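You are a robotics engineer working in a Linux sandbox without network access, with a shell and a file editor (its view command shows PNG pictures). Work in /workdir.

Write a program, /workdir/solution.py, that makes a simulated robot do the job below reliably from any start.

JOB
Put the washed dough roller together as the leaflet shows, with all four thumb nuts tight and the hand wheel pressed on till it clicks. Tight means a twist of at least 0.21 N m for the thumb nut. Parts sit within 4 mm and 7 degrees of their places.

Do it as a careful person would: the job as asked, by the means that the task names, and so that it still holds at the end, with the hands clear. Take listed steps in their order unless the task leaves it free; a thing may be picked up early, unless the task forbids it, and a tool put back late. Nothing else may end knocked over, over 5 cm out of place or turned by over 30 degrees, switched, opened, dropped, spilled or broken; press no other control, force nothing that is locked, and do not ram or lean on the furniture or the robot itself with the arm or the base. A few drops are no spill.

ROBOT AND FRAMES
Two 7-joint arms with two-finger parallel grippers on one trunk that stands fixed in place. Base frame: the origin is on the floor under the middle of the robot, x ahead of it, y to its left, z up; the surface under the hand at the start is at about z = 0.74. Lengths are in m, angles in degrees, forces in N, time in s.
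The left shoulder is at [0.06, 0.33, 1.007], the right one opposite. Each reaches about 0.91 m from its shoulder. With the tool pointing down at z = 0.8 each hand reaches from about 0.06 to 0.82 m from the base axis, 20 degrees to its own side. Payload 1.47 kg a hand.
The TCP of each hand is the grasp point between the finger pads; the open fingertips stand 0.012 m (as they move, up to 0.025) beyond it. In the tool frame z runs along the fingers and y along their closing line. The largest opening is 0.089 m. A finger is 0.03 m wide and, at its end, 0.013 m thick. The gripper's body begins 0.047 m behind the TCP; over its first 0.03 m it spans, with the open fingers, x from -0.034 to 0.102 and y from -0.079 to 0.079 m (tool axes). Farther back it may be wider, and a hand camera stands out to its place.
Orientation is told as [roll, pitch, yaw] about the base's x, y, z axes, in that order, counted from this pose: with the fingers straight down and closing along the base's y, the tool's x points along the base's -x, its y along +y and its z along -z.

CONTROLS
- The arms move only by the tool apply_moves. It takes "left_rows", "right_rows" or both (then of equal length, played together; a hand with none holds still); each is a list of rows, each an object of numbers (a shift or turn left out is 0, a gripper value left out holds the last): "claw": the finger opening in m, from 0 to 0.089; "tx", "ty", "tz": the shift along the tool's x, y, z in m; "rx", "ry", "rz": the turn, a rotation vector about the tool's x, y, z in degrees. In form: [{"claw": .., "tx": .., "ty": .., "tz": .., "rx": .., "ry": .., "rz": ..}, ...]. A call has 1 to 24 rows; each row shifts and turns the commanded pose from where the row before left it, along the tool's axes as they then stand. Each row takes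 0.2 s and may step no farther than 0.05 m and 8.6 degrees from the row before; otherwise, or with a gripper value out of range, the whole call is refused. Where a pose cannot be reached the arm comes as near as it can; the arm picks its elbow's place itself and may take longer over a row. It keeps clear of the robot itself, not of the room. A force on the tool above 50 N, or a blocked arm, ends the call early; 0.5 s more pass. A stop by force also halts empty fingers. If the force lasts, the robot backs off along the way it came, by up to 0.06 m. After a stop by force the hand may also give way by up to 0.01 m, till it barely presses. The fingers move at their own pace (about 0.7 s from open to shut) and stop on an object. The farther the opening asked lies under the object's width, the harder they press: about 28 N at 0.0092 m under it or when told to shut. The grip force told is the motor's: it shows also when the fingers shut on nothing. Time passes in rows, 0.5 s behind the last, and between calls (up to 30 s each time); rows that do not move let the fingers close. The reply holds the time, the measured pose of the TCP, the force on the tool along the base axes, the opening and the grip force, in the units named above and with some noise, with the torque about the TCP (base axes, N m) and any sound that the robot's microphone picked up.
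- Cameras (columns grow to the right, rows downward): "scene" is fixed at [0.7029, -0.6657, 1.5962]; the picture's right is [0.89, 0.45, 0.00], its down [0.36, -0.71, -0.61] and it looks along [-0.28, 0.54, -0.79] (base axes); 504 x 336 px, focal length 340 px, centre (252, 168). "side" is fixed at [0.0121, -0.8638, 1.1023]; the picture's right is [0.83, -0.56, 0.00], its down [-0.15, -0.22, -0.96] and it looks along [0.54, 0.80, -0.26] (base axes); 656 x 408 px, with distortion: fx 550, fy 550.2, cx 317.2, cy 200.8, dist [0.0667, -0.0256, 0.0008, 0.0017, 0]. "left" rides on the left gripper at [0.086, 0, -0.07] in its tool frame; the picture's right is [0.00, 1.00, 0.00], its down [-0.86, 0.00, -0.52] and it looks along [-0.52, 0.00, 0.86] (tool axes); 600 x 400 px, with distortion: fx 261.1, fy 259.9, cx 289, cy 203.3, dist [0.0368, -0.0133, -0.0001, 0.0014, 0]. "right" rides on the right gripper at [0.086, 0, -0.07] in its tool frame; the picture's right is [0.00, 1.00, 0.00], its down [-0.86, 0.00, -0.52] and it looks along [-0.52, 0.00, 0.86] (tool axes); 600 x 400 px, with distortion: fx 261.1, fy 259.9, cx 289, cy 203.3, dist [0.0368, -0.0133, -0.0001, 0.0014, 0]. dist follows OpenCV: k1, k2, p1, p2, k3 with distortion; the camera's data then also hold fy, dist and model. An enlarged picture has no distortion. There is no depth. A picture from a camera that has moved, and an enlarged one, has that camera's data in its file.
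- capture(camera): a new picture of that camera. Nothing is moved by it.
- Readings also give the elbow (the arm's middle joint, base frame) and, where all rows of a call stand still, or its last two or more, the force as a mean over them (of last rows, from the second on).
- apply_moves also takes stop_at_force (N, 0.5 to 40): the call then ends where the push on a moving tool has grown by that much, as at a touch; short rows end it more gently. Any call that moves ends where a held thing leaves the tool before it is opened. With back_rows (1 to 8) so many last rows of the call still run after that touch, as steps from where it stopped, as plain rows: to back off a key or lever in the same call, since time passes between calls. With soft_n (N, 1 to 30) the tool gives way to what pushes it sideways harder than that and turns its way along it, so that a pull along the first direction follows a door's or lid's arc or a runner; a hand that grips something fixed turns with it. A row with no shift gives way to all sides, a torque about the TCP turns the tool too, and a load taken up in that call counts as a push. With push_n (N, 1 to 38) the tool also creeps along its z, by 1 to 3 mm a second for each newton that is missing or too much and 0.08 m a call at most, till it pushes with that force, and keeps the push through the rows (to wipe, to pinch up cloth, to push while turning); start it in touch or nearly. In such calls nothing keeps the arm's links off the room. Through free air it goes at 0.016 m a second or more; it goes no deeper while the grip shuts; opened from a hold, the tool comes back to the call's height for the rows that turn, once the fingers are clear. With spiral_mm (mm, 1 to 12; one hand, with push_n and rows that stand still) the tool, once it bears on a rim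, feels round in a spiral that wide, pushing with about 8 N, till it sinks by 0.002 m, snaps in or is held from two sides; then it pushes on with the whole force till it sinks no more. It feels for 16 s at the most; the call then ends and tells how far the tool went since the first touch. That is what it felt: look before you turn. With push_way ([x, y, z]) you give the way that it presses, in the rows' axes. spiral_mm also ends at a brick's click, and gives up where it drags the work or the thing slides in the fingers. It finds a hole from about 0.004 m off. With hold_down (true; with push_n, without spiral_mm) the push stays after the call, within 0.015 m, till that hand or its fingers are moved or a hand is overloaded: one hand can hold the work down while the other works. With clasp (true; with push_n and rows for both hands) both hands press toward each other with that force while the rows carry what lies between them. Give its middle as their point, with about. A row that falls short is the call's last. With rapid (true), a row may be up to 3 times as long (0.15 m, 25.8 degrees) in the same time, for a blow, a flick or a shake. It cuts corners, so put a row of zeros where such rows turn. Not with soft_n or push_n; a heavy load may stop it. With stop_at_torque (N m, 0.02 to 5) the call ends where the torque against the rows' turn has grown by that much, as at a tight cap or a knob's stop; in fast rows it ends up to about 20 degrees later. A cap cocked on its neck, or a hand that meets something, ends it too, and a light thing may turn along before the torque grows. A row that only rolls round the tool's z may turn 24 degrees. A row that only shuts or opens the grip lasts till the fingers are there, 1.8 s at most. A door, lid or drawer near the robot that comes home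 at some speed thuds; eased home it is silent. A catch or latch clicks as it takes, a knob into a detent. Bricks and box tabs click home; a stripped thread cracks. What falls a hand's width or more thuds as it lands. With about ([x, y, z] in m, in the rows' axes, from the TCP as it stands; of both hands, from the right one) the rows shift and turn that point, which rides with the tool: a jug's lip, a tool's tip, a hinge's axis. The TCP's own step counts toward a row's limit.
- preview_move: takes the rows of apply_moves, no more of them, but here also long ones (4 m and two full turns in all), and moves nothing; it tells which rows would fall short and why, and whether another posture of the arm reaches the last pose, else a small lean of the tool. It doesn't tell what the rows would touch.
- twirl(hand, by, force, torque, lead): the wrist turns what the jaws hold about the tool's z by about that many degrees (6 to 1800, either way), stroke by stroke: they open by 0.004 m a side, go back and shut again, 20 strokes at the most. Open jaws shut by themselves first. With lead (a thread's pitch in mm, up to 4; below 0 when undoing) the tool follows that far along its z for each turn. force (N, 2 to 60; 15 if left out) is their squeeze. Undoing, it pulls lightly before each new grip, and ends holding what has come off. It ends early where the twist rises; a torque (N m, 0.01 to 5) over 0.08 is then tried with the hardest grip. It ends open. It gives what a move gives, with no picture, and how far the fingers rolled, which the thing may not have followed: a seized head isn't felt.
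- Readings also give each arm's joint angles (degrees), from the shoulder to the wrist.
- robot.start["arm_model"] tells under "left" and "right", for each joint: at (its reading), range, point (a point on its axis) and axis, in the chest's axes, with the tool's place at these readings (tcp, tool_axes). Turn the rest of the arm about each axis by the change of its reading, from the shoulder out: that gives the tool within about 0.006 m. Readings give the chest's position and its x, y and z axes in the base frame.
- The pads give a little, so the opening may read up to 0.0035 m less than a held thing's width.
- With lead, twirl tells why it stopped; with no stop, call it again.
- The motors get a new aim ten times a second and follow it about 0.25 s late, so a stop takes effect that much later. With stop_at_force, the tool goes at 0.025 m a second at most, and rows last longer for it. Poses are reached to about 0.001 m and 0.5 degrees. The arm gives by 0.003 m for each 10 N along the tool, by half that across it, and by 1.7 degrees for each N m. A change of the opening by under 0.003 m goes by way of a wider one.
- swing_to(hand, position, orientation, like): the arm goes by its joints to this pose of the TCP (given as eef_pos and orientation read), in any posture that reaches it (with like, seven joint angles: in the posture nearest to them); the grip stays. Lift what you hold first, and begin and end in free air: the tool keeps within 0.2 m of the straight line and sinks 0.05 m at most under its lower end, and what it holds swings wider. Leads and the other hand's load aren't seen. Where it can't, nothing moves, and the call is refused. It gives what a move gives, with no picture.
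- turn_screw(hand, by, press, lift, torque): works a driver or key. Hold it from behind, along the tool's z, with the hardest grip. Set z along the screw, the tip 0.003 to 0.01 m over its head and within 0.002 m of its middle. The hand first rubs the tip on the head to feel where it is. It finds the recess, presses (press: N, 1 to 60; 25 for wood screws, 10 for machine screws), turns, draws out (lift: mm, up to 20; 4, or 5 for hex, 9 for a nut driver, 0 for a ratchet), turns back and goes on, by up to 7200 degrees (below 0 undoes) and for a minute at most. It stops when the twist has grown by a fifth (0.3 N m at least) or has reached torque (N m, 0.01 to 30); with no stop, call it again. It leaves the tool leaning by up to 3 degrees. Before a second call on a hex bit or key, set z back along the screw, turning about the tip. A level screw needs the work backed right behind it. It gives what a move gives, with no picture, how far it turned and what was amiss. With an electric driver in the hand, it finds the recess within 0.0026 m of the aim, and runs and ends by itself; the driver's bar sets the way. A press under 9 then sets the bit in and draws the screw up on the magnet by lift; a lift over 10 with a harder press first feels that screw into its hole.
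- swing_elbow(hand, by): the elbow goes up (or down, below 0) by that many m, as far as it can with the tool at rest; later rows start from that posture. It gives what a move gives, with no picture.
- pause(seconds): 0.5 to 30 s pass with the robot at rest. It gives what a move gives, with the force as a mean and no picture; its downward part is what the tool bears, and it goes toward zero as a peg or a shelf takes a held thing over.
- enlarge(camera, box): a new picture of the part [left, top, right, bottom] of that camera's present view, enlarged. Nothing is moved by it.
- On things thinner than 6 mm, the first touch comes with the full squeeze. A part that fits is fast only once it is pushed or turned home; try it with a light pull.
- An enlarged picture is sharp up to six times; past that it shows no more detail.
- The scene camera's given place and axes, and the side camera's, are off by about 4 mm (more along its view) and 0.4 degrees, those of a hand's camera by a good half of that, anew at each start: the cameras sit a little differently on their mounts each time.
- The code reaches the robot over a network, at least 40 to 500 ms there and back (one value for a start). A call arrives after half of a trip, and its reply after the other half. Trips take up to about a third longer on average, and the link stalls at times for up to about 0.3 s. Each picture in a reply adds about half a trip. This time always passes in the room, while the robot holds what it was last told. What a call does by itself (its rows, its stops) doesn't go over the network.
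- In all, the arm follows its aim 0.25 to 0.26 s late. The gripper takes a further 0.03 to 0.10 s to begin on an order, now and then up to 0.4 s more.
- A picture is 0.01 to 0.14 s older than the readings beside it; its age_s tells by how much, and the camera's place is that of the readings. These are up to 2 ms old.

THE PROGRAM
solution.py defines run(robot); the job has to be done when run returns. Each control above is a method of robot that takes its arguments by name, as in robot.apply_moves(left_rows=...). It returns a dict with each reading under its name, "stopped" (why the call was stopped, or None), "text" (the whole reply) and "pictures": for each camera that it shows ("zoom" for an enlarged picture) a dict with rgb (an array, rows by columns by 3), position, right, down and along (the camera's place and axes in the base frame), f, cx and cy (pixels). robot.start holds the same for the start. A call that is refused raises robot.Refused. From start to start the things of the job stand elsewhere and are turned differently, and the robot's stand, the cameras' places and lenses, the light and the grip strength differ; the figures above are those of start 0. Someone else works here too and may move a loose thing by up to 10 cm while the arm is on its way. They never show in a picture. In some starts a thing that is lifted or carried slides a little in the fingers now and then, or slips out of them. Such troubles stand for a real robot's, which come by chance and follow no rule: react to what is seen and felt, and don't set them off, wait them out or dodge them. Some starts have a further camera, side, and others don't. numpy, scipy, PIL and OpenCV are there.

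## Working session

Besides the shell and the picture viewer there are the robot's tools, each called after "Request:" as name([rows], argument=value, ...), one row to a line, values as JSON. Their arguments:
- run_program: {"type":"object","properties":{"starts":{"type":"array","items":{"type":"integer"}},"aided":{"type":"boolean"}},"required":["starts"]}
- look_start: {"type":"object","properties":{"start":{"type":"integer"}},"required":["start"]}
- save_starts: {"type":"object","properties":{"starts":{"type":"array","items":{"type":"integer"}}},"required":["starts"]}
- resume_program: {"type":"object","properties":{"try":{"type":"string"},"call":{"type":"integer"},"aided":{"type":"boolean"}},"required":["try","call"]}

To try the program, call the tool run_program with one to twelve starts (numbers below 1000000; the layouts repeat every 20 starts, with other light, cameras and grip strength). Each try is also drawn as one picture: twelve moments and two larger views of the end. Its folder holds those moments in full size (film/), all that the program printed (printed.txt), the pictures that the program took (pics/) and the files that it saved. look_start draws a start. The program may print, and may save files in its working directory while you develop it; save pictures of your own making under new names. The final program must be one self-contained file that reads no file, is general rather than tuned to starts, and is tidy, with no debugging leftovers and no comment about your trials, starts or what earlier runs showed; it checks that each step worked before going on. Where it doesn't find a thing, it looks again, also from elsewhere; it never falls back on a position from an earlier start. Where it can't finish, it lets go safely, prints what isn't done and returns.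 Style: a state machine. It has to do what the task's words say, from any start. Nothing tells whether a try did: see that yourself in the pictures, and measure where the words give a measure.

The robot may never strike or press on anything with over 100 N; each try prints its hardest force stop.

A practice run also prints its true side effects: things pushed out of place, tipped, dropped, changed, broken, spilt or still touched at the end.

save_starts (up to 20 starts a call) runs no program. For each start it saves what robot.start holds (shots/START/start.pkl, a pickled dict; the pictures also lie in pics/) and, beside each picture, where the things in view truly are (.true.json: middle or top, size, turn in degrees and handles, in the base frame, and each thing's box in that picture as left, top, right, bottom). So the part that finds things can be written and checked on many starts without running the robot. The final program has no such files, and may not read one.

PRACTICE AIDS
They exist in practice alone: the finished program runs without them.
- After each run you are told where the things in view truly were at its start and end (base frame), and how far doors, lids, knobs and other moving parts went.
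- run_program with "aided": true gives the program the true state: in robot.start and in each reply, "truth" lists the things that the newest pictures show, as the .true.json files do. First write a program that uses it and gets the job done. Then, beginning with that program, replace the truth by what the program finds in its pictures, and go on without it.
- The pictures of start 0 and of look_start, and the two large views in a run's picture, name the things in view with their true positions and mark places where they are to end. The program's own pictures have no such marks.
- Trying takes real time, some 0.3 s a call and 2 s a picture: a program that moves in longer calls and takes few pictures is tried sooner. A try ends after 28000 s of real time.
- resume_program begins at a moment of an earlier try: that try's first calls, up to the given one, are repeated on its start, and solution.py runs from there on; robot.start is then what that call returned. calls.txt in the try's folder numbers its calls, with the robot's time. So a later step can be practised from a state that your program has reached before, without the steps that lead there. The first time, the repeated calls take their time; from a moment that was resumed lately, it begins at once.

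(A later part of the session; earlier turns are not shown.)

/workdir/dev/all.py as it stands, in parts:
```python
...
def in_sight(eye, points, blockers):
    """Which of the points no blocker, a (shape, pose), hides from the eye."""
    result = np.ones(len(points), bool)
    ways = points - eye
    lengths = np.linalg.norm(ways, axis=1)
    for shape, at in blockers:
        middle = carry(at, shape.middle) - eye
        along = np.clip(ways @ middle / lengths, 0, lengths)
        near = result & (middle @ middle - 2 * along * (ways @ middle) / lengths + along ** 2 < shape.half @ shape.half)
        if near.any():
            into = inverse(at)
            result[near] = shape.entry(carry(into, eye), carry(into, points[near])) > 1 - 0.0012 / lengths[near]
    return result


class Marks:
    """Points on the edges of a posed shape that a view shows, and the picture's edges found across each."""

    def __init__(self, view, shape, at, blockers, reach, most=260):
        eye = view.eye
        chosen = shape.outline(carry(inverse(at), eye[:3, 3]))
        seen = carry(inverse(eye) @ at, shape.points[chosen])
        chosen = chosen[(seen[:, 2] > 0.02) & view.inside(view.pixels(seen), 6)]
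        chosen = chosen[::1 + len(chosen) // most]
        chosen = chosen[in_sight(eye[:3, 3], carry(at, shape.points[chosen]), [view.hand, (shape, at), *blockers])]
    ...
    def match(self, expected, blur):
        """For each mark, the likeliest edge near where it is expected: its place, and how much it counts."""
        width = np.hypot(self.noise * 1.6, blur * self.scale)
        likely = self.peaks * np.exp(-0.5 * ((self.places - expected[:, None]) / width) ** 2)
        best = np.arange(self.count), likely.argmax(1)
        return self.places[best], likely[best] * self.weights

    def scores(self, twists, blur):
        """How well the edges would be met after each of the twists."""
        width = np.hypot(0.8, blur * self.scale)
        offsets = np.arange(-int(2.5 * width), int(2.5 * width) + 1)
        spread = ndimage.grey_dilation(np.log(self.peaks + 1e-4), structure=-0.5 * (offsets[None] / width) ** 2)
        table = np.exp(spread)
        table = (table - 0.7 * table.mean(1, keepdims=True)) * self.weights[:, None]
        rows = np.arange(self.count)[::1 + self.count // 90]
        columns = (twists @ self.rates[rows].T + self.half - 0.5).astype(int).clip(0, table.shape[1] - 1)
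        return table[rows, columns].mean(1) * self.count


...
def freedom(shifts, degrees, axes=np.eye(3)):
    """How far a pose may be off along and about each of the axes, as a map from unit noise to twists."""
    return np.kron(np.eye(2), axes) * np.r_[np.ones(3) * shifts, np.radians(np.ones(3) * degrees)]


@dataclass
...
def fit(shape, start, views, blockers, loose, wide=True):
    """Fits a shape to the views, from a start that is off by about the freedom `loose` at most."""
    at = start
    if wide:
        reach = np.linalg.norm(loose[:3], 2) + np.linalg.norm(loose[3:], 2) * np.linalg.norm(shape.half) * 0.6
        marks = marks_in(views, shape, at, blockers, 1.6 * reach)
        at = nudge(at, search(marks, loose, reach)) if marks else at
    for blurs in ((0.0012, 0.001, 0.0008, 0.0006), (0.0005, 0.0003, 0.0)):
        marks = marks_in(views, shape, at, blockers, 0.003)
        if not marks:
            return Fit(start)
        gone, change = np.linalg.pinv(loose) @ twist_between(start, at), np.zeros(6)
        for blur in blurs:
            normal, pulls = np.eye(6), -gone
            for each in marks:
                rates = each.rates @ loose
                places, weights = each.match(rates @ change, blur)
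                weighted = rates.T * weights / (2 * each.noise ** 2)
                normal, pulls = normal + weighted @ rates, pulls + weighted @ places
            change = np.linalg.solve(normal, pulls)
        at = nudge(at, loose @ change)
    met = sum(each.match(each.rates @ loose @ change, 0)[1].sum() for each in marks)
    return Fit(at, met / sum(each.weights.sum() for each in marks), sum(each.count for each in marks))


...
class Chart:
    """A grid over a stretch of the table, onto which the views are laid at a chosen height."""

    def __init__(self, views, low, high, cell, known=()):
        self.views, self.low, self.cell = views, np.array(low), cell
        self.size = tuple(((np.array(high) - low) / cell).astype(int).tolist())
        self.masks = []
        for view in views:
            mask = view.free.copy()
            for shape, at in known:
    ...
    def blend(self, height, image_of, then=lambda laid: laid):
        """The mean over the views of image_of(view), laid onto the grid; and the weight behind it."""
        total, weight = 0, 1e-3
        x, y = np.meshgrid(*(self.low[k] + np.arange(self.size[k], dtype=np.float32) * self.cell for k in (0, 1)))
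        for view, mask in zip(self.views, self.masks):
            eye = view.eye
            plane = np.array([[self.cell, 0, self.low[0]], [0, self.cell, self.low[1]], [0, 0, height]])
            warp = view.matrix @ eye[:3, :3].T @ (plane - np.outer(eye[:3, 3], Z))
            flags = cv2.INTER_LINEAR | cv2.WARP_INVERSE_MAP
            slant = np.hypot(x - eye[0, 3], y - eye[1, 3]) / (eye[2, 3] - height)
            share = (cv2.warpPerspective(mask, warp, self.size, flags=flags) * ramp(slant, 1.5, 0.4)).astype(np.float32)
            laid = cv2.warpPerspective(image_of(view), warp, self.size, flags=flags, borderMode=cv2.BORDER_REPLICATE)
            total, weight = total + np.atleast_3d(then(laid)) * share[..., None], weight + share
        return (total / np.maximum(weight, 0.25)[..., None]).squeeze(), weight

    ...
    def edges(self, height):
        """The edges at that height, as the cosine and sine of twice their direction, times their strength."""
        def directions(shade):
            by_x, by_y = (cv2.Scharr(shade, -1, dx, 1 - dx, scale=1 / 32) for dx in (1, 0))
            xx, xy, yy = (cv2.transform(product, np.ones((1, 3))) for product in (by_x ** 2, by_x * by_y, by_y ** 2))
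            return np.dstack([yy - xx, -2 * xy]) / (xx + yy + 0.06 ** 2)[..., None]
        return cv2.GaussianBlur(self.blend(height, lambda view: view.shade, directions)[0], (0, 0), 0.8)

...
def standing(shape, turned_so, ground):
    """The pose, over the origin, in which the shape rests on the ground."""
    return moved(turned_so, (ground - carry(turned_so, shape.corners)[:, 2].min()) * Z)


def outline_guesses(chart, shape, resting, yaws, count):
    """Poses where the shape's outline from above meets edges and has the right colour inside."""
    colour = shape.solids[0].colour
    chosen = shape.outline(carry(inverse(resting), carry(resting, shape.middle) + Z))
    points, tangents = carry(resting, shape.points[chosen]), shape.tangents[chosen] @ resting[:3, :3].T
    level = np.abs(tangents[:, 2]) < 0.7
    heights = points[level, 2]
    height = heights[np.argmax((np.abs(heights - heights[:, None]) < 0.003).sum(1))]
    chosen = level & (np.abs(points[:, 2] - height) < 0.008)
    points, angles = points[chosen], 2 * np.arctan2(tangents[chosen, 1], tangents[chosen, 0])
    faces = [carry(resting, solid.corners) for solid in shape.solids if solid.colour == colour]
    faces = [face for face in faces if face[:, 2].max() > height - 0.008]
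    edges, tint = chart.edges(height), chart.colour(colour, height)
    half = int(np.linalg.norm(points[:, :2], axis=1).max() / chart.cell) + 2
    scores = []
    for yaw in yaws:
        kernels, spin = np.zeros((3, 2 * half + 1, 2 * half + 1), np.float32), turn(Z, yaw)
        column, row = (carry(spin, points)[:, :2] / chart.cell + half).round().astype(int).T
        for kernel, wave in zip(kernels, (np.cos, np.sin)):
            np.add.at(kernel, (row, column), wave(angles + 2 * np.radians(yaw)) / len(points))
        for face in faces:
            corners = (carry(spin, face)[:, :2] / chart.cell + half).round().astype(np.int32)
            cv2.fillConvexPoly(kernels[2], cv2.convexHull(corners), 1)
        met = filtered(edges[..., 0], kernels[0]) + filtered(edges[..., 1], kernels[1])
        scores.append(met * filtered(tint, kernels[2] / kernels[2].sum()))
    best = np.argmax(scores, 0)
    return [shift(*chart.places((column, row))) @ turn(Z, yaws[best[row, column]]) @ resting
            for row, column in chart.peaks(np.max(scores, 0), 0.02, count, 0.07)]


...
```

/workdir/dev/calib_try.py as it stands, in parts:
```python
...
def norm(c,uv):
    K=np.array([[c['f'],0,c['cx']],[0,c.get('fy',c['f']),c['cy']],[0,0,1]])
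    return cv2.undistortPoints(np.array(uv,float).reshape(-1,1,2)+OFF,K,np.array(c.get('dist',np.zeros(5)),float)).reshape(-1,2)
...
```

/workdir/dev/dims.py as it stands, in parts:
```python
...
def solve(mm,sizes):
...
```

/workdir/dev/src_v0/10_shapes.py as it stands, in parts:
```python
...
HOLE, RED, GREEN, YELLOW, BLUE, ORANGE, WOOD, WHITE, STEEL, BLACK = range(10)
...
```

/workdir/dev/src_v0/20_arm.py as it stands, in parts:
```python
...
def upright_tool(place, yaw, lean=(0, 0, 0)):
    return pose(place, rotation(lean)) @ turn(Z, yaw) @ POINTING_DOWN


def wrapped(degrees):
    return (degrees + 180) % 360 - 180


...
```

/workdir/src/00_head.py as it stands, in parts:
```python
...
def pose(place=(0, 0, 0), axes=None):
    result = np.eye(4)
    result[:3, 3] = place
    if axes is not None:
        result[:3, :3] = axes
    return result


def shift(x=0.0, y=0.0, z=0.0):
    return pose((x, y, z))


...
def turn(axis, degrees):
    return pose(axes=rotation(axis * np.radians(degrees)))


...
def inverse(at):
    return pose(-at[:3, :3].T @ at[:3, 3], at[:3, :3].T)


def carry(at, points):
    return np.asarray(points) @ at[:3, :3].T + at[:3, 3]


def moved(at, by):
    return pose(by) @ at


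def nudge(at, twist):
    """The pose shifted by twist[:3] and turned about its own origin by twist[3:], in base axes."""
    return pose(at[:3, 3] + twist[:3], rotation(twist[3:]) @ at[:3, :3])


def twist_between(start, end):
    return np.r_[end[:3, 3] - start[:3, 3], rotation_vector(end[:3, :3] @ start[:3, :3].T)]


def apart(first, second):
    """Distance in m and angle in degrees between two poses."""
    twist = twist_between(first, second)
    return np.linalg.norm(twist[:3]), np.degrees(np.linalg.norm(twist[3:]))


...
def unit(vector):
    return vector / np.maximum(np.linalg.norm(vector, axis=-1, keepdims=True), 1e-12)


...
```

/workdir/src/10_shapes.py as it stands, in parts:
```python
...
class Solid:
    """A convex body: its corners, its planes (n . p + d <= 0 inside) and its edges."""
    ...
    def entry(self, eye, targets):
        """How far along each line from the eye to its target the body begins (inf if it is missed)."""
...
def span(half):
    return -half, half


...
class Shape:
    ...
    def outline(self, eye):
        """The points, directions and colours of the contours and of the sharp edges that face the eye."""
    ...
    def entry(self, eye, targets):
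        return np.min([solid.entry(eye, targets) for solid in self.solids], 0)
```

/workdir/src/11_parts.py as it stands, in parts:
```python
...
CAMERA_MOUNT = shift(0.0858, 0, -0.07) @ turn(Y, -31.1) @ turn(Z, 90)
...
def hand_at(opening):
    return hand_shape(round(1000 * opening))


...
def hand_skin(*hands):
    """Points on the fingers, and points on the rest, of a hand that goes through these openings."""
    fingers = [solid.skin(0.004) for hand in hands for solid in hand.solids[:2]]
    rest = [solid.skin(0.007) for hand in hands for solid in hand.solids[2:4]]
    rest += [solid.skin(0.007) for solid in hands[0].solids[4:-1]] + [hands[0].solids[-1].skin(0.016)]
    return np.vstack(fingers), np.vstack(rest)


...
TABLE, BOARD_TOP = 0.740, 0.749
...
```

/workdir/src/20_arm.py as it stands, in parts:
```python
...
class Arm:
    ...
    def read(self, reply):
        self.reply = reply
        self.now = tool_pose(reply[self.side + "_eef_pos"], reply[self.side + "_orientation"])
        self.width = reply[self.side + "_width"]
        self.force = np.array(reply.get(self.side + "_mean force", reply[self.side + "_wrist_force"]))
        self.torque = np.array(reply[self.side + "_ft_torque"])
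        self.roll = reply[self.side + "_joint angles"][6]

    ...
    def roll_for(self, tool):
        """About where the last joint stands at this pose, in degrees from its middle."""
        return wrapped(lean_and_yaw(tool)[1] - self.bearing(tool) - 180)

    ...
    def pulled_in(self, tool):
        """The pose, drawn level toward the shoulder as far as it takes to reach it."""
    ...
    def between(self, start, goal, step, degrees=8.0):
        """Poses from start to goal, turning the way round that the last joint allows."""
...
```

```bash
cd /workdir; python - <<'E'
def sub(path, old, new):
    s=open(path).read(); assert s.count(old)==1,(path,old,s.count(old)); open(path,'w').write(s.replace(old,new))
sub('src/20_arm.py','self.roll = reply[self.side + "_joint angles"][6]','self.roll = self.sign * reply[self.side + "_joint angles"][6]')
sub('src/20_arm.py','in degrees from its middle."""','in degrees from its middle, counted like a yaw."""')
E
cat > src/30_camera.py <<'E'


# ------------------------------------------------------------------ cameras

# For each colour: the angle of (log red / green, log blue / green), its tolerance,
# and the strengths at which the colour sets in and is full.
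HUES = {RED: (1, 20, 0.16, 0.32), GREEN: (-147, 22, 0.2, 0.36), YELLOW: (-80, 11, 0.34, 0.50),
        BLUE: (126, 18, 0.2, 0.34), ORANGE: (-53, 12, 0.28, 0.40), WOOD: (-58, 18, 0.11, 0.19)}
SLOPE_UNIT = 1 / 8192


def ramp(values, low, high):
    return np.clip((values - low) / (high - low), 0, 1)


def chroma_of(shade):
    return shade[..., [0, 2]] - shade[..., 1:2]


class Camera:
    """A hand camera, with its colour cast and the mount that calibration finds for it."""

    def __init__(self, arm):
        self.arm, self.mount, self.offsets = arm, CAMERA_MOUNT, []
        picture = arm.robot.start["pictures"][arm.side]
        shade = cv2.blur(np.log(picture["rgb"].astype(np.float32) + 10), (5, 5))[::4, ::4]
        chromas = chroma_of(shade[shade.min(2) > np.log(70)])
        self.cast = np.zeros(2, np.float32)
        for radius in (0.3, 0.25, 0.2, 0.15, 0.12, 0.1):
            near = np.linalg.norm(chromas - self.cast, axis=1) < radius
            self.cast = np.median(chromas[near], axis=0) if near.any() else self.cast
        self.first = View(self, picture)

    def take(self, around=None):
        """A new view; enlarged if there are points (base frame) that it should be filled with."""
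        robot, side = self.arm.robot, self.arm.side
        if around is not None:
            pixels = self.first.pixels(carry(inverse(self.arm.now @ self.mount), around))
            limit = self.first.size
            half = np.clip(np.ptp(pixels, axis=0) / limit, 0.25, 1).max() * limit / 2
            middle = np.clip((pixels.min(0) + pixels.max(0)) / 2, half, limit - half)
            if half[0] < 0.4 * limit[0]:
                frame = [int(value) for value in np.r_[middle - half, middle + half]]
                return View(self, robot.enlarge(camera=side, box=frame)["pictures"]["zoom"])
        return View(self, robot.capture(camera=side)["pictures"][side])


class View:
    """One picture without distortion, and where it was taken from."""

    def __init__(self, camera, picture):
        self.camera = camera
        self.focal = np.array([picture["f"], picture.get("fy") or picture["f"]])
        self.centre = np.array([picture["cx"], picture["cy"]]) + (-0.25, -0.5)
        self.rgb = picture["rgb"]
        self.size = np.array(self.rgb.shape[1::-1])
        self.matrix = np.vstack([np.c_[np.diag(self.focal), self.centre], Z])
        if picture.get("dist") is not None:
            sources, _ = cv2.initUndistortRectifyMap(self.matrix, np.array(picture["dist"], float), None, self.matrix,
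                                                     self.size.tolist(), cv2.CV_32FC2)
            self.rgb = cv2.remap(self.rgb, sources, None, cv2.INTER_CUBIC, borderMode=cv2.BORDER_REPLICATE)
        left, _, right = np.linalg.svd(np.array([picture["right"], picture["down"], picture["along"]]).T)
        given = pose(picture["position"], left @ right) @ inverse(CAMERA_MOUNT)
        camera.offsets.append(twist_between(given, camera.arm.now))
        self.tool = nudge(given, np.median(camera.offsets, axis=0))
        self.hand = hand_at(camera.arm.width), self.tool
        self.likenesses = {}

    @property
    def eye(self):
        return self.tool @ self.camera.mount

    def pixels(self, seen):
        return seen[..., :2] / np.maximum(seen[..., 2:], 0.005) * self.focal + self.centre

    def project(self, points):
        return self.pixels(carry(inverse(self.eye), points))

    def rays(self, pixels):
        ahead = (np.reshape(pixels, (-1, 2)) - self.centre) / self.focal
        return unit(np.c_[ahead, np.ones(len(ahead))] @ self.eye[:3, :3].T)

    def inside(self, pixels, border=0):
        return ((pixels >= border) & (pixels <= self.size - 1 - border)).all(-1)

    def covered(self, solids, at, margin):
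        """The pixels that the posed solids take up."""
        mask, into = np.zeros(self.size[::-1], np.uint8), inverse(self.eye) @ at
        for solid in solids:
            seen = carry(into, solid.corners)
            if seen[:, 2].max() > 0.02:
                cv2.fillConvexPoly(mask, cv2.convexHull(self.pixels(seen).astype(np.int32)), 1)
        return cv2.dilate(mask, np.ones((2 * margin + 1,) * 2, np.uint8)) > 0

    @functools.cached_property
    def free(self):
        """Where the picture is not taken up by the hand."""
        return ~self.covered(self.hand[0].solids[:5], self.tool, 3)

    def shade(self):
        return cv2.GaussianBlur(np.log(self.rgb.astype(np.float32) + 20), (0, 0), 0.6)

    @functools.cached_property
    def slopes(self):
        shade = self.shade()
        return [cv2.Scharr(shade, -1, dx, 1 - dx, scale=1 / 32 / SLOPE_UNIT).astype(np.int16) for dx in (1, 0)]

    def likeness(self, colour):
        """How much each pixel looks like the colour, from 0 to 255."""
        if colour not in self.likenesses:
            smooth = cv2.GaussianBlur(self.rgb.astype(np.float32), (0, 0), 0.7)
            red, green, blue = cv2.split(np.log(smooth + 10))
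            strength, angle = cv2.cartToPolar(red - green - self.camera.cast[0], blue - green - self.camera.cast[1],
                                              angleInDegrees=True)
            light = functools.reduce(np.maximum, cv2.split(smooth))
            light /= np.percentile(light[::4, ::4][self.free[::4, ::4]], 75)
            if colour in HUES:
                hue, tolerance, faint, full = HUES[colour]
                result = ramp(np.abs(wrapped(angle - hue)), 1.5 * tolerance, 0.7 * tolerance) * ramp(strength, faint, full)
                result *= ramp(light, 0.4, 0.6) if colour == WOOD else 1
            elif colour == BLACK:
                result = ramp(light, 0.62, 0.42) * ramp(strength, 0.36, 0.22)
            else:
                result = ramp(light, 0.25, 0.45) * ramp(strength, 0.20, 0.11)
            self.likenesses[colour] = (255 * result).astype(np.uint8)
        return self.likenesses[colour]


def looking_at(point, yaw, distance, tilt=0.0, ahead=15.0, aside=0.0):
    """The tool pose whose camera has the point so many degrees ahead of and aside from its axis.

    At tilt 0 the tool is upright; a positive tilt makes the camera look more level.
    """
    eye = upright_tool(0 * Z, yaw) @ turn(Y, -tilt) @ CAMERA_MOUNT
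    way = (eye @ turn(X, ahead) @ turn(Y, aside))[:3, 2]
    return pose(point - distance * way, eye[:3, :3]) @ inverse(CAMERA_MOUNT)
E
cat > src/32_fit.py <<'E'


# ------------------------------------------------------------------ fitting shapes to the edges in pictures

def sample(image, pixels):
    return cv2.remap(image, pixels, None, cv2.INTER_LINEAR, borderMode=cv2.BORDER_REPLICATE).astype(np.float32)


def in_sight(eye, points, blockers):
    """Which of the points no blocker, a (shape, pose), hides from the eye."""
    result = np.ones(len(points), bool)
    lengths = np.linalg.norm(points - eye, axis=1)
    ways = (points - eye) / lengths[:, None]
    for shape, at in blockers:
        middle = carry(at, shape.middle) - eye
        along = np.clip(ways @ middle, 0, lengths)
        near = result & (middle @ middle - 2 * along * (ways @ middle) + along ** 2 < shape.half @ shape.half)
        if near.any():
            into = inverse(at)
            result[near] = shape.entry(carry(into, eye), carry(into, points[near])) > 1 - 0.0012 / lengths[near]
    return result


class Marks:
    """Points on the edges of a posed shape that a view shows, and the picture's edges found across each."""

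    def __init__(self, view, shape, at, blockers, reach, most):
        eye = view.eye
        points, tangents, colours = shape.outline(carry(inverse(at), eye[:3, 3]))
        points, tangents = carry(at, points), tangents @ at[:3, :3].T
        seen = carry(inverse(eye), points)
        chosen = np.flatnonzero((seen[:, 2] > 0.02) & view.inside(view.pixels(seen), 6))
        chosen = chosen[::1 + len(chosen) // most]
        chosen = chosen[in_sight(eye[:3, 3], points[chosen], [view.hand, (shape, at), *blockers])]
        self.view, self.count = view, len(chosen)
        if self.count < 8:
            return
        points, seen = points[chosen], seen[chosen]
        self.pixels = view.pixels(seen)
        step = view.project(points + 1e-4 * tangents[chosen]) - self.pixels
        self.scale = view.focal[0] / np.median(seen[:, 2])
        self.weights = np.minimum(np.linalg.norm(step, axis=1) * 1.5e4 / self.scale, 1)
        self.normals = unit(step) @ [[0, 1], [-1, 0]]
        pull = np.c_[self.normals, -(self.normals * seen[:, :2]).sum(1) / seen[:, 2]] * view.focal[0] / seen[:, 2:]
        self.mount_rates = -np.c_[pull, np.cross(seen, pull)]
        pull = pull @ eye[:3, :3].T
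        self.rates = np.c_[pull, np.cross(points - at[:3, 3], pull)]
        self.noise = np.hypot(0.35, 0.00025 * self.scale)
        self.half = int(np.clip(reach * self.scale, 3, 90)) + 2
        self.read_across(colours[chosen])

    def read_across(self, colours):
        view, steps = self.view, np.arange(-self.half, self.half + 1)
        places = (self.pixels[:, None] + steps[:, None] * self.normals[:, None]).astype(np.float32)
        by_x, by_y = (sample(slope, places) for slope in view.slopes)
        x, y = self.normals.T[:, :, None, None].astype(np.float32) * SLOPE_UNIT
        across, along = (np.sqrt(np.einsum("ijk,ijk->ij", slope, slope))
                         for slope in (by_x * x + by_y * y, by_y * x - by_x * y))
        strength = np.maximum(across - 0.8 * along - 0.008, 0)
        evidence = strength / (strength + 0.035)
        for colour in set(colours) - {HOLE, PLAIN}:
            rows = colours == colour
            tinted = ndimage.maximum_filter1d(sample(view.likeness(colour), places[rows]), 5) / 255
            evidence[rows] *= 0.3 + 0.7 * tinted
        before, here, after = across[:, :-2], across[:, 1:-1], across[:, 2:]
        self.peaks = evidence[:, 1:-1] * ((here >= before) & (here > after))
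        bend = np.minimum(before - 2 * here + after, -1e-6)
        self.places = steps[1:-1] + np.clip(0.5 * (before - after) / bend, -1, 1)

    def match(self, expected, blur):
        """For each mark, the likeliest edge near where it is expected: its place, and how much it counts."""
        width = np.hypot(self.noise * 1.6, blur * self.scale)
        likely = self.peaks * np.exp(-0.5 * ((self.places - expected[:, None]) / width) ** 2)
        best = np.arange(self.count), likely.argmax(1)
        return self.places[best], likely[best] * self.weights

    def scores(self, twists, blur):
        """How well the edges would be met after each of the twists."""
        width = np.hypot(0.8, blur * self.scale)
        offsets = np.arange(-int(2.5 * width), int(2.5 * width) + 1)
        rows = slice(None, None, 1 + self.count // 90)
        table = np.exp(ndimage.grey_dilation(np.log(self.peaks[rows] + 1e-4), structure=-0.5 * (offsets[None] / width) ** 2))
        table = (table - 0.7 * table.mean(1, keepdims=True)) * self.weights[rows, None]
        columns = (twists @ self.rates[rows].T + self.half - 0.5).astype(int).clip(0, table.shape[1] - 1)
        return table.take(columns + table.shape[1] * np.arange(len(table))).mean(1) * self.count


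def marks_in(views, shape, at, blockers, reach, most=260):
    found = [Marks(view, shape, at, blockers, reach, most) for view in views]
    return [marks for marks in found if marks.count >= 8]


def freedom(shifts, degrees, axes=np.eye(3), lever=(0, 0, 0)):
    """How far a pose may be off along and about each of the axes, as a map from unit noise to twists.

    The lever leads from the point that it turns about to its origin.
    """
    result = np.kron(np.eye(2), axes) * np.r_[np.ones(3) * shifts, np.radians(np.ones(3) * degrees)]
    result[:3] += np.cross(result[3:].T, lever).T
    return result


@dataclass
class Fit:
    """A pose, the share of the shape's edges that the pictures show there, and how many were looked for."""
    at: np.ndarray
    support: float = 0.0
    count: int = 0


def search(shape, start, views, blockers, loose, most=260, draws=1200):
    """A rough fit: the pose, within the freedom, that meets the most edges."""
    at_middle = loose[:3] + np.cross(loose[3:].T, start[:3, :3] @ shape.middle).T
    reach = np.linalg.norm(at_middle, 2) + np.linalg.norm(loose[3:], 2) * np.linalg.norm(shape.half) * 0.6
    marks = marks_in(views, shape, start, blockers, 1.6 * reach, most)
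    if not marks:
        return Fit(start)
    chance, best = np.random.default_rng(0), np.zeros((1, 6))
    for share, count in ((1.0, draws), (0.35, draws // 20), (0.15, draws // 20)):
        twists = np.repeat(best, count, axis=0)
        twists = np.vstack([best, twists + share * chance.uniform(-1.3, 1.3, twists.shape) @ loose.T])
        scores = sum(each.scores(twists, 0.17 * reach * share ** 0.5) for each in marks)
        best = twists[np.argsort(-scores)[:8]]
    count = sum(each.count for each in marks)
    return Fit(nudge(start, best[0]), scores.max() / count, count)


def fit(shape, start, views, blockers, loose, wide=True):
    """Fits a shape to the views, from a start that is off by about the freedom `loose` at most."""
    at = search(shape, start, views, blockers, loose).at if wide else start
    for blurs in ((0.0012, 0.001, 0.0008, 0.0006), (0.0005, 0.0003, 0.0)):
        marks = marks_in(views, shape, at, blockers, 0.003)
        if not marks:
            return Fit(start)
        gone, change = np.linalg.pinv(loose) @ twist_between(start, at), np.zeros(6)
        for blur in blurs:
            normal, pulls = np.eye(6), -gone
            for each in marks:
                rates = each.rates @ loose
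                places, weights = each.match(rates @ change, blur)
                weighted = rates.T * weights / (2 * each.noise ** 2)
                normal, pulls = normal + weighted @ rates, pulls + weighted @ places
            change = np.linalg.solve(normal, pulls)
        at = nudge(at, loose @ change)
    met = sum(each.match(each.rates @ loose @ change, 0)[1].sum() for each in marks)
    return Fit(at, met / sum(each.weights.sum() for each in marks), sum(each.count for each in marks))


def best_of(fits):
    return max(fits, key=lambda found: found.support)


def calibrate(things, freedoms, views, blurs):
    """Adjusts the camera mounts together with the poses of the things."""
    cameras = list(dict.fromkeys(view.camera for view in views))
    mount_loose = freedom(0.003, 0.3)
    size = 6 * (len(cameras) + len(things))
    for blur in blurs:
        normal, pulls = np.eye(size), np.zeros(size)
        for k, camera in enumerate(cameras):
            gone = twist_between(np.eye(4), inverse(CAMERA_MOUNT) @ camera.mount)
            pulls[6 * k:6 * k + 6] = -np.linalg.solve(mount_loose, gone)
        for k, (thing, loose) in enumerate(zip(things, freedoms), len(cameras)):
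            blockers = [other.body for other in things if other is not thing]
            for marks in marks_in(views, *thing.body, blockers, 0.001 + 2.5 * blur):
                index = np.r_[6 * cameras.index(marks.view.camera) + np.arange(6), 6 * k + np.arange(6)]
                rates = np.c_[marks.mount_rates @ mount_loose, marks.rates @ loose]
                places, weights = marks.match(np.zeros(marks.count), blur)
                weighted = rates.T * weights / (2 * marks.noise ** 2)
                normal[np.ix_(index, index)] += weighted @ rates
                pulls[index] += weighted @ places
        changes = np.linalg.solve(normal, pulls).reshape(-1, 6)
        for camera, change in zip(cameras, changes):
            camera.mount = camera.mount @ nudge(np.eye(4), mount_loose @ change)
        for thing, loose, change in zip(things, freedoms, changes[len(cameras):]):
            thing.at = nudge(thing.at, loose @ change)
E
cat > src/34_find.py <<'E'


# ------------------------------------------------------------------ finding things in a set of views

class Chart:
    """A grid over a stretch of the table, onto which the views are laid at a chosen height."""

    def __init__(self, views, low, high, cell, known=()):
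        self.views, self.low, self.cell = views, np.array(low), cell
        self.size = tuple(((np.array(high) - low) / cell).astype(int).tolist())
        self.masks = [255 * view.free.astype(np.uint8) for view in views]
        self.hide(known)

    def hide(self, bodies):
        """Leaves out the pixels that these (shape, pose) take up."""
        for (view, mask), (shape, at) in itertools.product(zip(self.views, self.masks), bodies):
            mask[view.covered(shape.solids, at, 1)] = 0

    def places(self, cells):
        return self.low + np.asarray(cells) * self.cell

    def blend(self, height, image_of, then=np.float32):
        """The mean over the views of image_of(view), laid onto the grid; and the weight behind it."""
        total, weight = 0, 1e-3
        x, y = np.meshgrid(*(np.float32(self.low[k] + np.arange(self.size[k]) * self.cell) for k in (0, 1)))
        plane = np.array([[self.cell, 0, self.low[0]], [0, self.cell, self.low[1]], [0, 0, height]])
        flags = cv2.INTER_LINEAR | cv2.WARP_INVERSE_MAP
        for view, mask in zip(self.views, self.masks):
            eye = view.eye
            warp = view.matrix @ eye[:3, :3].T @ (plane - np.outer(eye[:3, 3], Z))
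            over_x, over_y, over_z = eye[:3, 3].tolist()
            slant = cv2.magnitude(x - over_x, y - over_y) / max(over_z - float(height), 0.01)
            share = cv2.warpPerspective(mask, warp, self.size, flags=flags) * ramp(slant, 1.5, 0.4) / 255
            laid = cv2.warpPerspective(image_of(view), warp, self.size, flags=flags, borderMode=cv2.BORDER_REPLICATE)
            total, weight = total + np.atleast_3d(then(laid)) * share[..., None], weight + share
        return (total / np.maximum(weight, 0.25)[..., None]).squeeze(), weight

    def colour(self, colour, height):
        return self.blend(height, lambda view: view.likeness(colour))[0] / 255

    def edges(self, height):
        """The edges at that height, as the cosine and sine of twice their direction, times their strength."""
        def directions(shade):
            by_x, by_y = (cv2.Scharr(shade, -1, dx, 1 - dx, scale=1 / 32) for dx in (1, 0))
            xx, xy, yy = (cv2.transform(product, np.ones((1, 3))) for product in (by_x ** 2, by_x * by_y, by_y ** 2))
            return np.dstack([yy - xx, -2 * xy]) / (xx + yy + 0.06 ** 2)[..., None]
        return cv2.GaussianBlur(self.blend(height, View.shade, directions)[0], (0, 0), 0.8)

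    def peaks(self, scores, spacing, count, least):
        tops = np.argwhere((scores == ndimage.maximum_filter(scores, int(2 * spacing / self.cell) + 1)) & (scores > least))
        return tops[np.argsort(-scores[tuple(tops.T)])[:count]]

    def patches(self, mask, close, least_width):
        """The outlines of the mask's patches, with small gaps closed and narrow pieces left out."""
        for operation, size in ((cv2.MORPH_CLOSE, close), (cv2.MORPH_OPEN, least_width)):
            disc = cv2.getStructuringElement(cv2.MORPH_ELLIPSE, (int(size / self.cell) | 1,) * 2)
            mask = cv2.morphologyEx(mask.astype(np.uint8), operation, disc)
        outlines = cv2.findContours(mask, cv2.RETR_EXTERNAL, cv2.CHAIN_APPROX_SIMPLE)[0]
        return [outline for outline in outlines if cv2.contourArea(outline) * self.cell ** 2 > least_width ** 2 / 2]


def filtered(image, kernel):
    return cv2.filter2D(image, -1, kernel.astype(np.float32), borderType=cv2.BORDER_CONSTANT)


def standing(shape, turned, ground):
    """The pose, over the origin, in which the shape rests on the ground."""
    return moved(turned, (ground - carry(turned, shape.corners)[:, 2].min()) * Z)


def outline_guesses(chart, shape, resting, yaws, count):
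    """Poses where the shape's outline from above meets edges and has the right colour inside."""
    colour = shape.solids[0].colour
    points, tangents, _ = shape.outline(carry(inverse(resting), carry(resting, shape.middle) + Z))
    points, tangents = carry(resting, points), tangents @ resting[:3, :3].T
    level = np.abs(tangents[:, 2]) < 0.7
    heights = points[level, 2]
    height = heights[np.argmax((np.abs(heights - heights[:, None]) < 0.003).sum(1))]
    chosen = level & (np.abs(points[:, 2] - height) < 0.008)
    points, angles = points[chosen], 2 * np.arctan2(tangents[chosen, 1], tangents[chosen, 0])
    faces = [carry(resting, solid.corners) for solid in shape.solids if solid.colour == colour]
    faces = [face for face in faces if face[:, 2].max() > height - 0.008]
    edges, tint = chart.edges(height), chart.colour(colour, height)
    half = int(np.linalg.norm(points[:, :2], axis=1).max() / chart.cell) + 2
    top, best = np.zeros_like(tint), np.zeros_like(tint)
    for yaw in yaws:
        kernels, spin = np.zeros((3, 2 * half + 1, 2 * half + 1), np.float32), turn(Z, yaw)
        column, row = (carry(spin, points)[:, :2] / chart.cell + half).round().astype(int).T
        for kernel, wave in zip(kernels, (np.cos, np.sin)):
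            np.add.at(kernel, (row, column), wave(angles + 2 * np.radians(yaw)) / len(points))
        for face in faces:
            corners = (carry(spin, face)[:, :2] / chart.cell + half).round().astype(np.int32)
            cv2.fillConvexPoly(kernels[2], cv2.convexHull(corners), 1)
        met = filtered(edges[..., 0], kernels[0]) + filtered(edges[..., 1], kernels[1])
        scores = met * filtered(tint, kernels[2] / kernels[2].sum())
        best[scores > top], top = yaw, np.maximum(scores, top)
    return [shift(*chart.places((column, row))) @ turn(Z, best[row, column]) @ resting
            for row, column in chart.peaks(top, 0.02, count, 0.07)]


def patch_guesses(chart, colour, radius, heights, count):
    """The middles of patches of the colour that are about that large, each with its score."""
    half = int(2 * radius / chart.cell)
    distance = np.hypot(*np.mgrid[-half:half + 1, -half:half + 1]) * chart.cell / radius
    inner, outer = distance < 0.8, (distance > 1.4) & (distance < 2)
    scores = [filtered(chart.colour(colour, height), inner / inner.sum() - outer / outer.sum()) for height in heights]
    best, top = np.argmax(scores, 0), np.max(scores, 0)
    return [(np.r_[chart.places((column, row)), heights[best[row, column]]], top[row, column])
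            for row, column in chart.peaks(top, 1.2 * radius, count, 0.22)]


def triangulated(views):
    """The places of the features that are seen in two of the views."""
    sift = cv2.SIFT_create(contrastThreshold=0.03)
    features = []
    for view in views:
        keys, looks = sift.detectAndCompute(cv2.cvtColor(view.rgb, cv2.COLOR_RGB2GRAY), view.free.astype(np.uint8))
        if len(keys) > 1:
            features.append((view.eye[:3, 3], view.rays([key.pt for key in keys]), looks))
    points = [np.zeros((0, 3))]
    for (eye, rays, looks), (other_eye, other_rays, other_looks) in itertools.combinations(features, 2):
        pairs = np.array([(best.queryIdx, best.trainIdx) for best, second in cv2.BFMatcher().knnMatch(looks, other_looks, 2)
                          if best.distance < 0.75 * second.distance], int).reshape(-1, 2)
        first, second = rays[pairs[:, 0]], other_rays[pairs[:, 1]]
        normal = np.cross(first, second)
        sine = np.linalg.norm(normal, axis=1) + 1e-9
        depth = (np.cross(other_eye - eye, second) * normal).sum(1) / sine ** 2
        meet = (sine > 0.15) & (np.abs(normal @ (other_eye - eye)) < 0.002 * sine) & (depth > 0.1)
        points.append((eye + first * depth[:, None])[meet])
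    return np.vstack(points)


def find_leaflet(views):
    """A wedge that holds the leaning leaflet, in a list; the list is empty if no such sheet shows."""
    points = triangulated(views)
    points = points[(points[:, 2] > TABLE + 0.015) & (points[:, 2] < TABLE + 0.4)]
    if len(points) < 60:
        return []
    first, second, third = points[np.random.default_rng(0).integers(len(points), size=(3, 500))]
    normals = unit(np.cross(second - first, third - first))
    on = np.abs(points @ normals.T - (normals * first).sum(1)) < 0.004
    on &= (np.abs(normals[:, 2]) < 0.9) & (np.linalg.norm(normals, axis=1) > 0.5)
    points = points[on[:, on.sum(0).argmax()]]
    if len(points) < 60:
        return []
    middle = points.mean(0)
    normal = np.linalg.svd(points - middle, full_matrices=False)[2][2]
    across = unit(np.cross(Z, normal))
    up = np.cross(normal, across)
    sides = np.percentile((points - middle) @ across, (2, 98)) + span(0.04)
    face = [middle + side * across + (height - middle[2]) * up / up[2]
            for side in sides for height in (TABLE, np.percentile(points[:, 2], 99) + 0.06)]
    return [Solid(face + [(x + 0.02, y, TABLE) for x, y, _ in face])]
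E
cat > src/36_relief.py <<'E'


# ------------------------------------------------------------------ room to move in

class Relief:
    """The height of everything on the table, on a grid of 1 mm."""
    LOW, SIZE, CELL, UNIT = np.array([0.0, -0.85]), np.array([1100, 1750]), 0.001, 0.0001

    def __init__(self, bodies, ground=None):
        self.heights = np.zeros(self.SIZE[::-1], np.int16) if ground is None else ground.heights.copy()
        self.grown = {0: self.heights}
        for shape, at in bodies:
            for solid in shape.solids:
                self.add(solid, at)

    def cells(self, points):
        return np.clip((points[..., :2] - self.LOW) / self.CELL + 0.5, 0, self.SIZE - 1).astype(int)

    def add(self, solid, at):
        cells = self.cells(carry(at, solid.corners))
        (left, near), (right, far) = cells.min(0), cells.max(0) + 1
        x = self.LOW[0] + np.arange(left, right) * self.CELL
        y = self.LOW[1] + np.arange(near, far)[:, None] * self.CELL
        top, bottom = np.inf, -np.inf
        for normal, offset in zip(solid.planes[:, :3] @ at[:3, :3].T, solid.planes[:, 3]):
            rise = normal[2] if abs(normal[2]) > 1e-6 else 1e-6
            height = (normal @ at[:3, 3] - offset - normal[0] * x - normal[1] * y) / rise
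            top, bottom = (np.minimum(top, height), bottom) if rise > 0 else (top, np.maximum(bottom, height))
        window = self.heights[near:far, left:right]
        window[:] = np.maximum(window, np.where(top >= bottom, (top - TABLE) / self.UNIT + 0.5, 0))

    def lift(self, points, margin=0.0):
        """How far the points must rise to be over all that lies within the margin, sideways, of them."""
        cells = round(margin / self.CELL)
        if cells not in self.grown:
            form = cv2.MORPH_ELLIPSE if 1 < cells < 10 else cv2.MORPH_RECT
            self.grown[cells] = cv2.dilate(self.heights, cv2.getStructuringElement(form, (2 * cells + 1,) * 2))
        column, row = self.cells(points).T
        return (TABLE + self.grown[cells][row, column] * self.UNIT - points[:, 2]).max()

    def rested(self, shape, at):
        return moved(at, self.lift(carry(at, shape.points)) * Z)

    def tightness(self, tool, width, opening):
        """How little room the hand has at this pose as it closes on a part; infinite if it has none."""
        fingers, rest = (carry(tool, points) for points in hand_skin(hand_at(width), hand_at(opening)))
        cost = 0.0
        for margin, more in ((0.005, 0.3), (0.003, 0.8), (0.002, 1.2), (0.001, np.inf)):
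            if self.lift(fingers, margin) < -0.0012:
                break
            cost += more
        for margin, more in ((0.009, 0.8), (0.005, 1.2), (0.003, 2.0), (0.002, np.inf)) if cost < np.inf else ():
            if self.lift(rest, margin) < -margin:
                break
            cost += more
        return cost

    def route(self, arm, goal, load=()):
        """Poses that take the hand, and the points of its load, to the goal over everything."""
        points = np.vstack([*hand_skin(hand_at(arm.width)), np.reshape(load, (-1, 3))])[::2]
        line = [arm.now, *arm.between(arm.now, goal, 0.02)]
        height = min(max(at[2, 3] + self.lift(carry(at, points), 0.02) for at in line) + 0.025, TABLE + 0.38)
        corners = [arm.now, *(moved(at, max(height - at[2, 3], 0) * Z) for at in (arm.now, goal)), goal]
        return [arm.pulled_in(at) for start, end in zip(corners, corners[1:]) if max(apart(start, end)) > 1e-4
                for at in arm.between(start, end, 0.04)] or [goal]
E
rm src/40_plan.py
```

```text
(no output)
```

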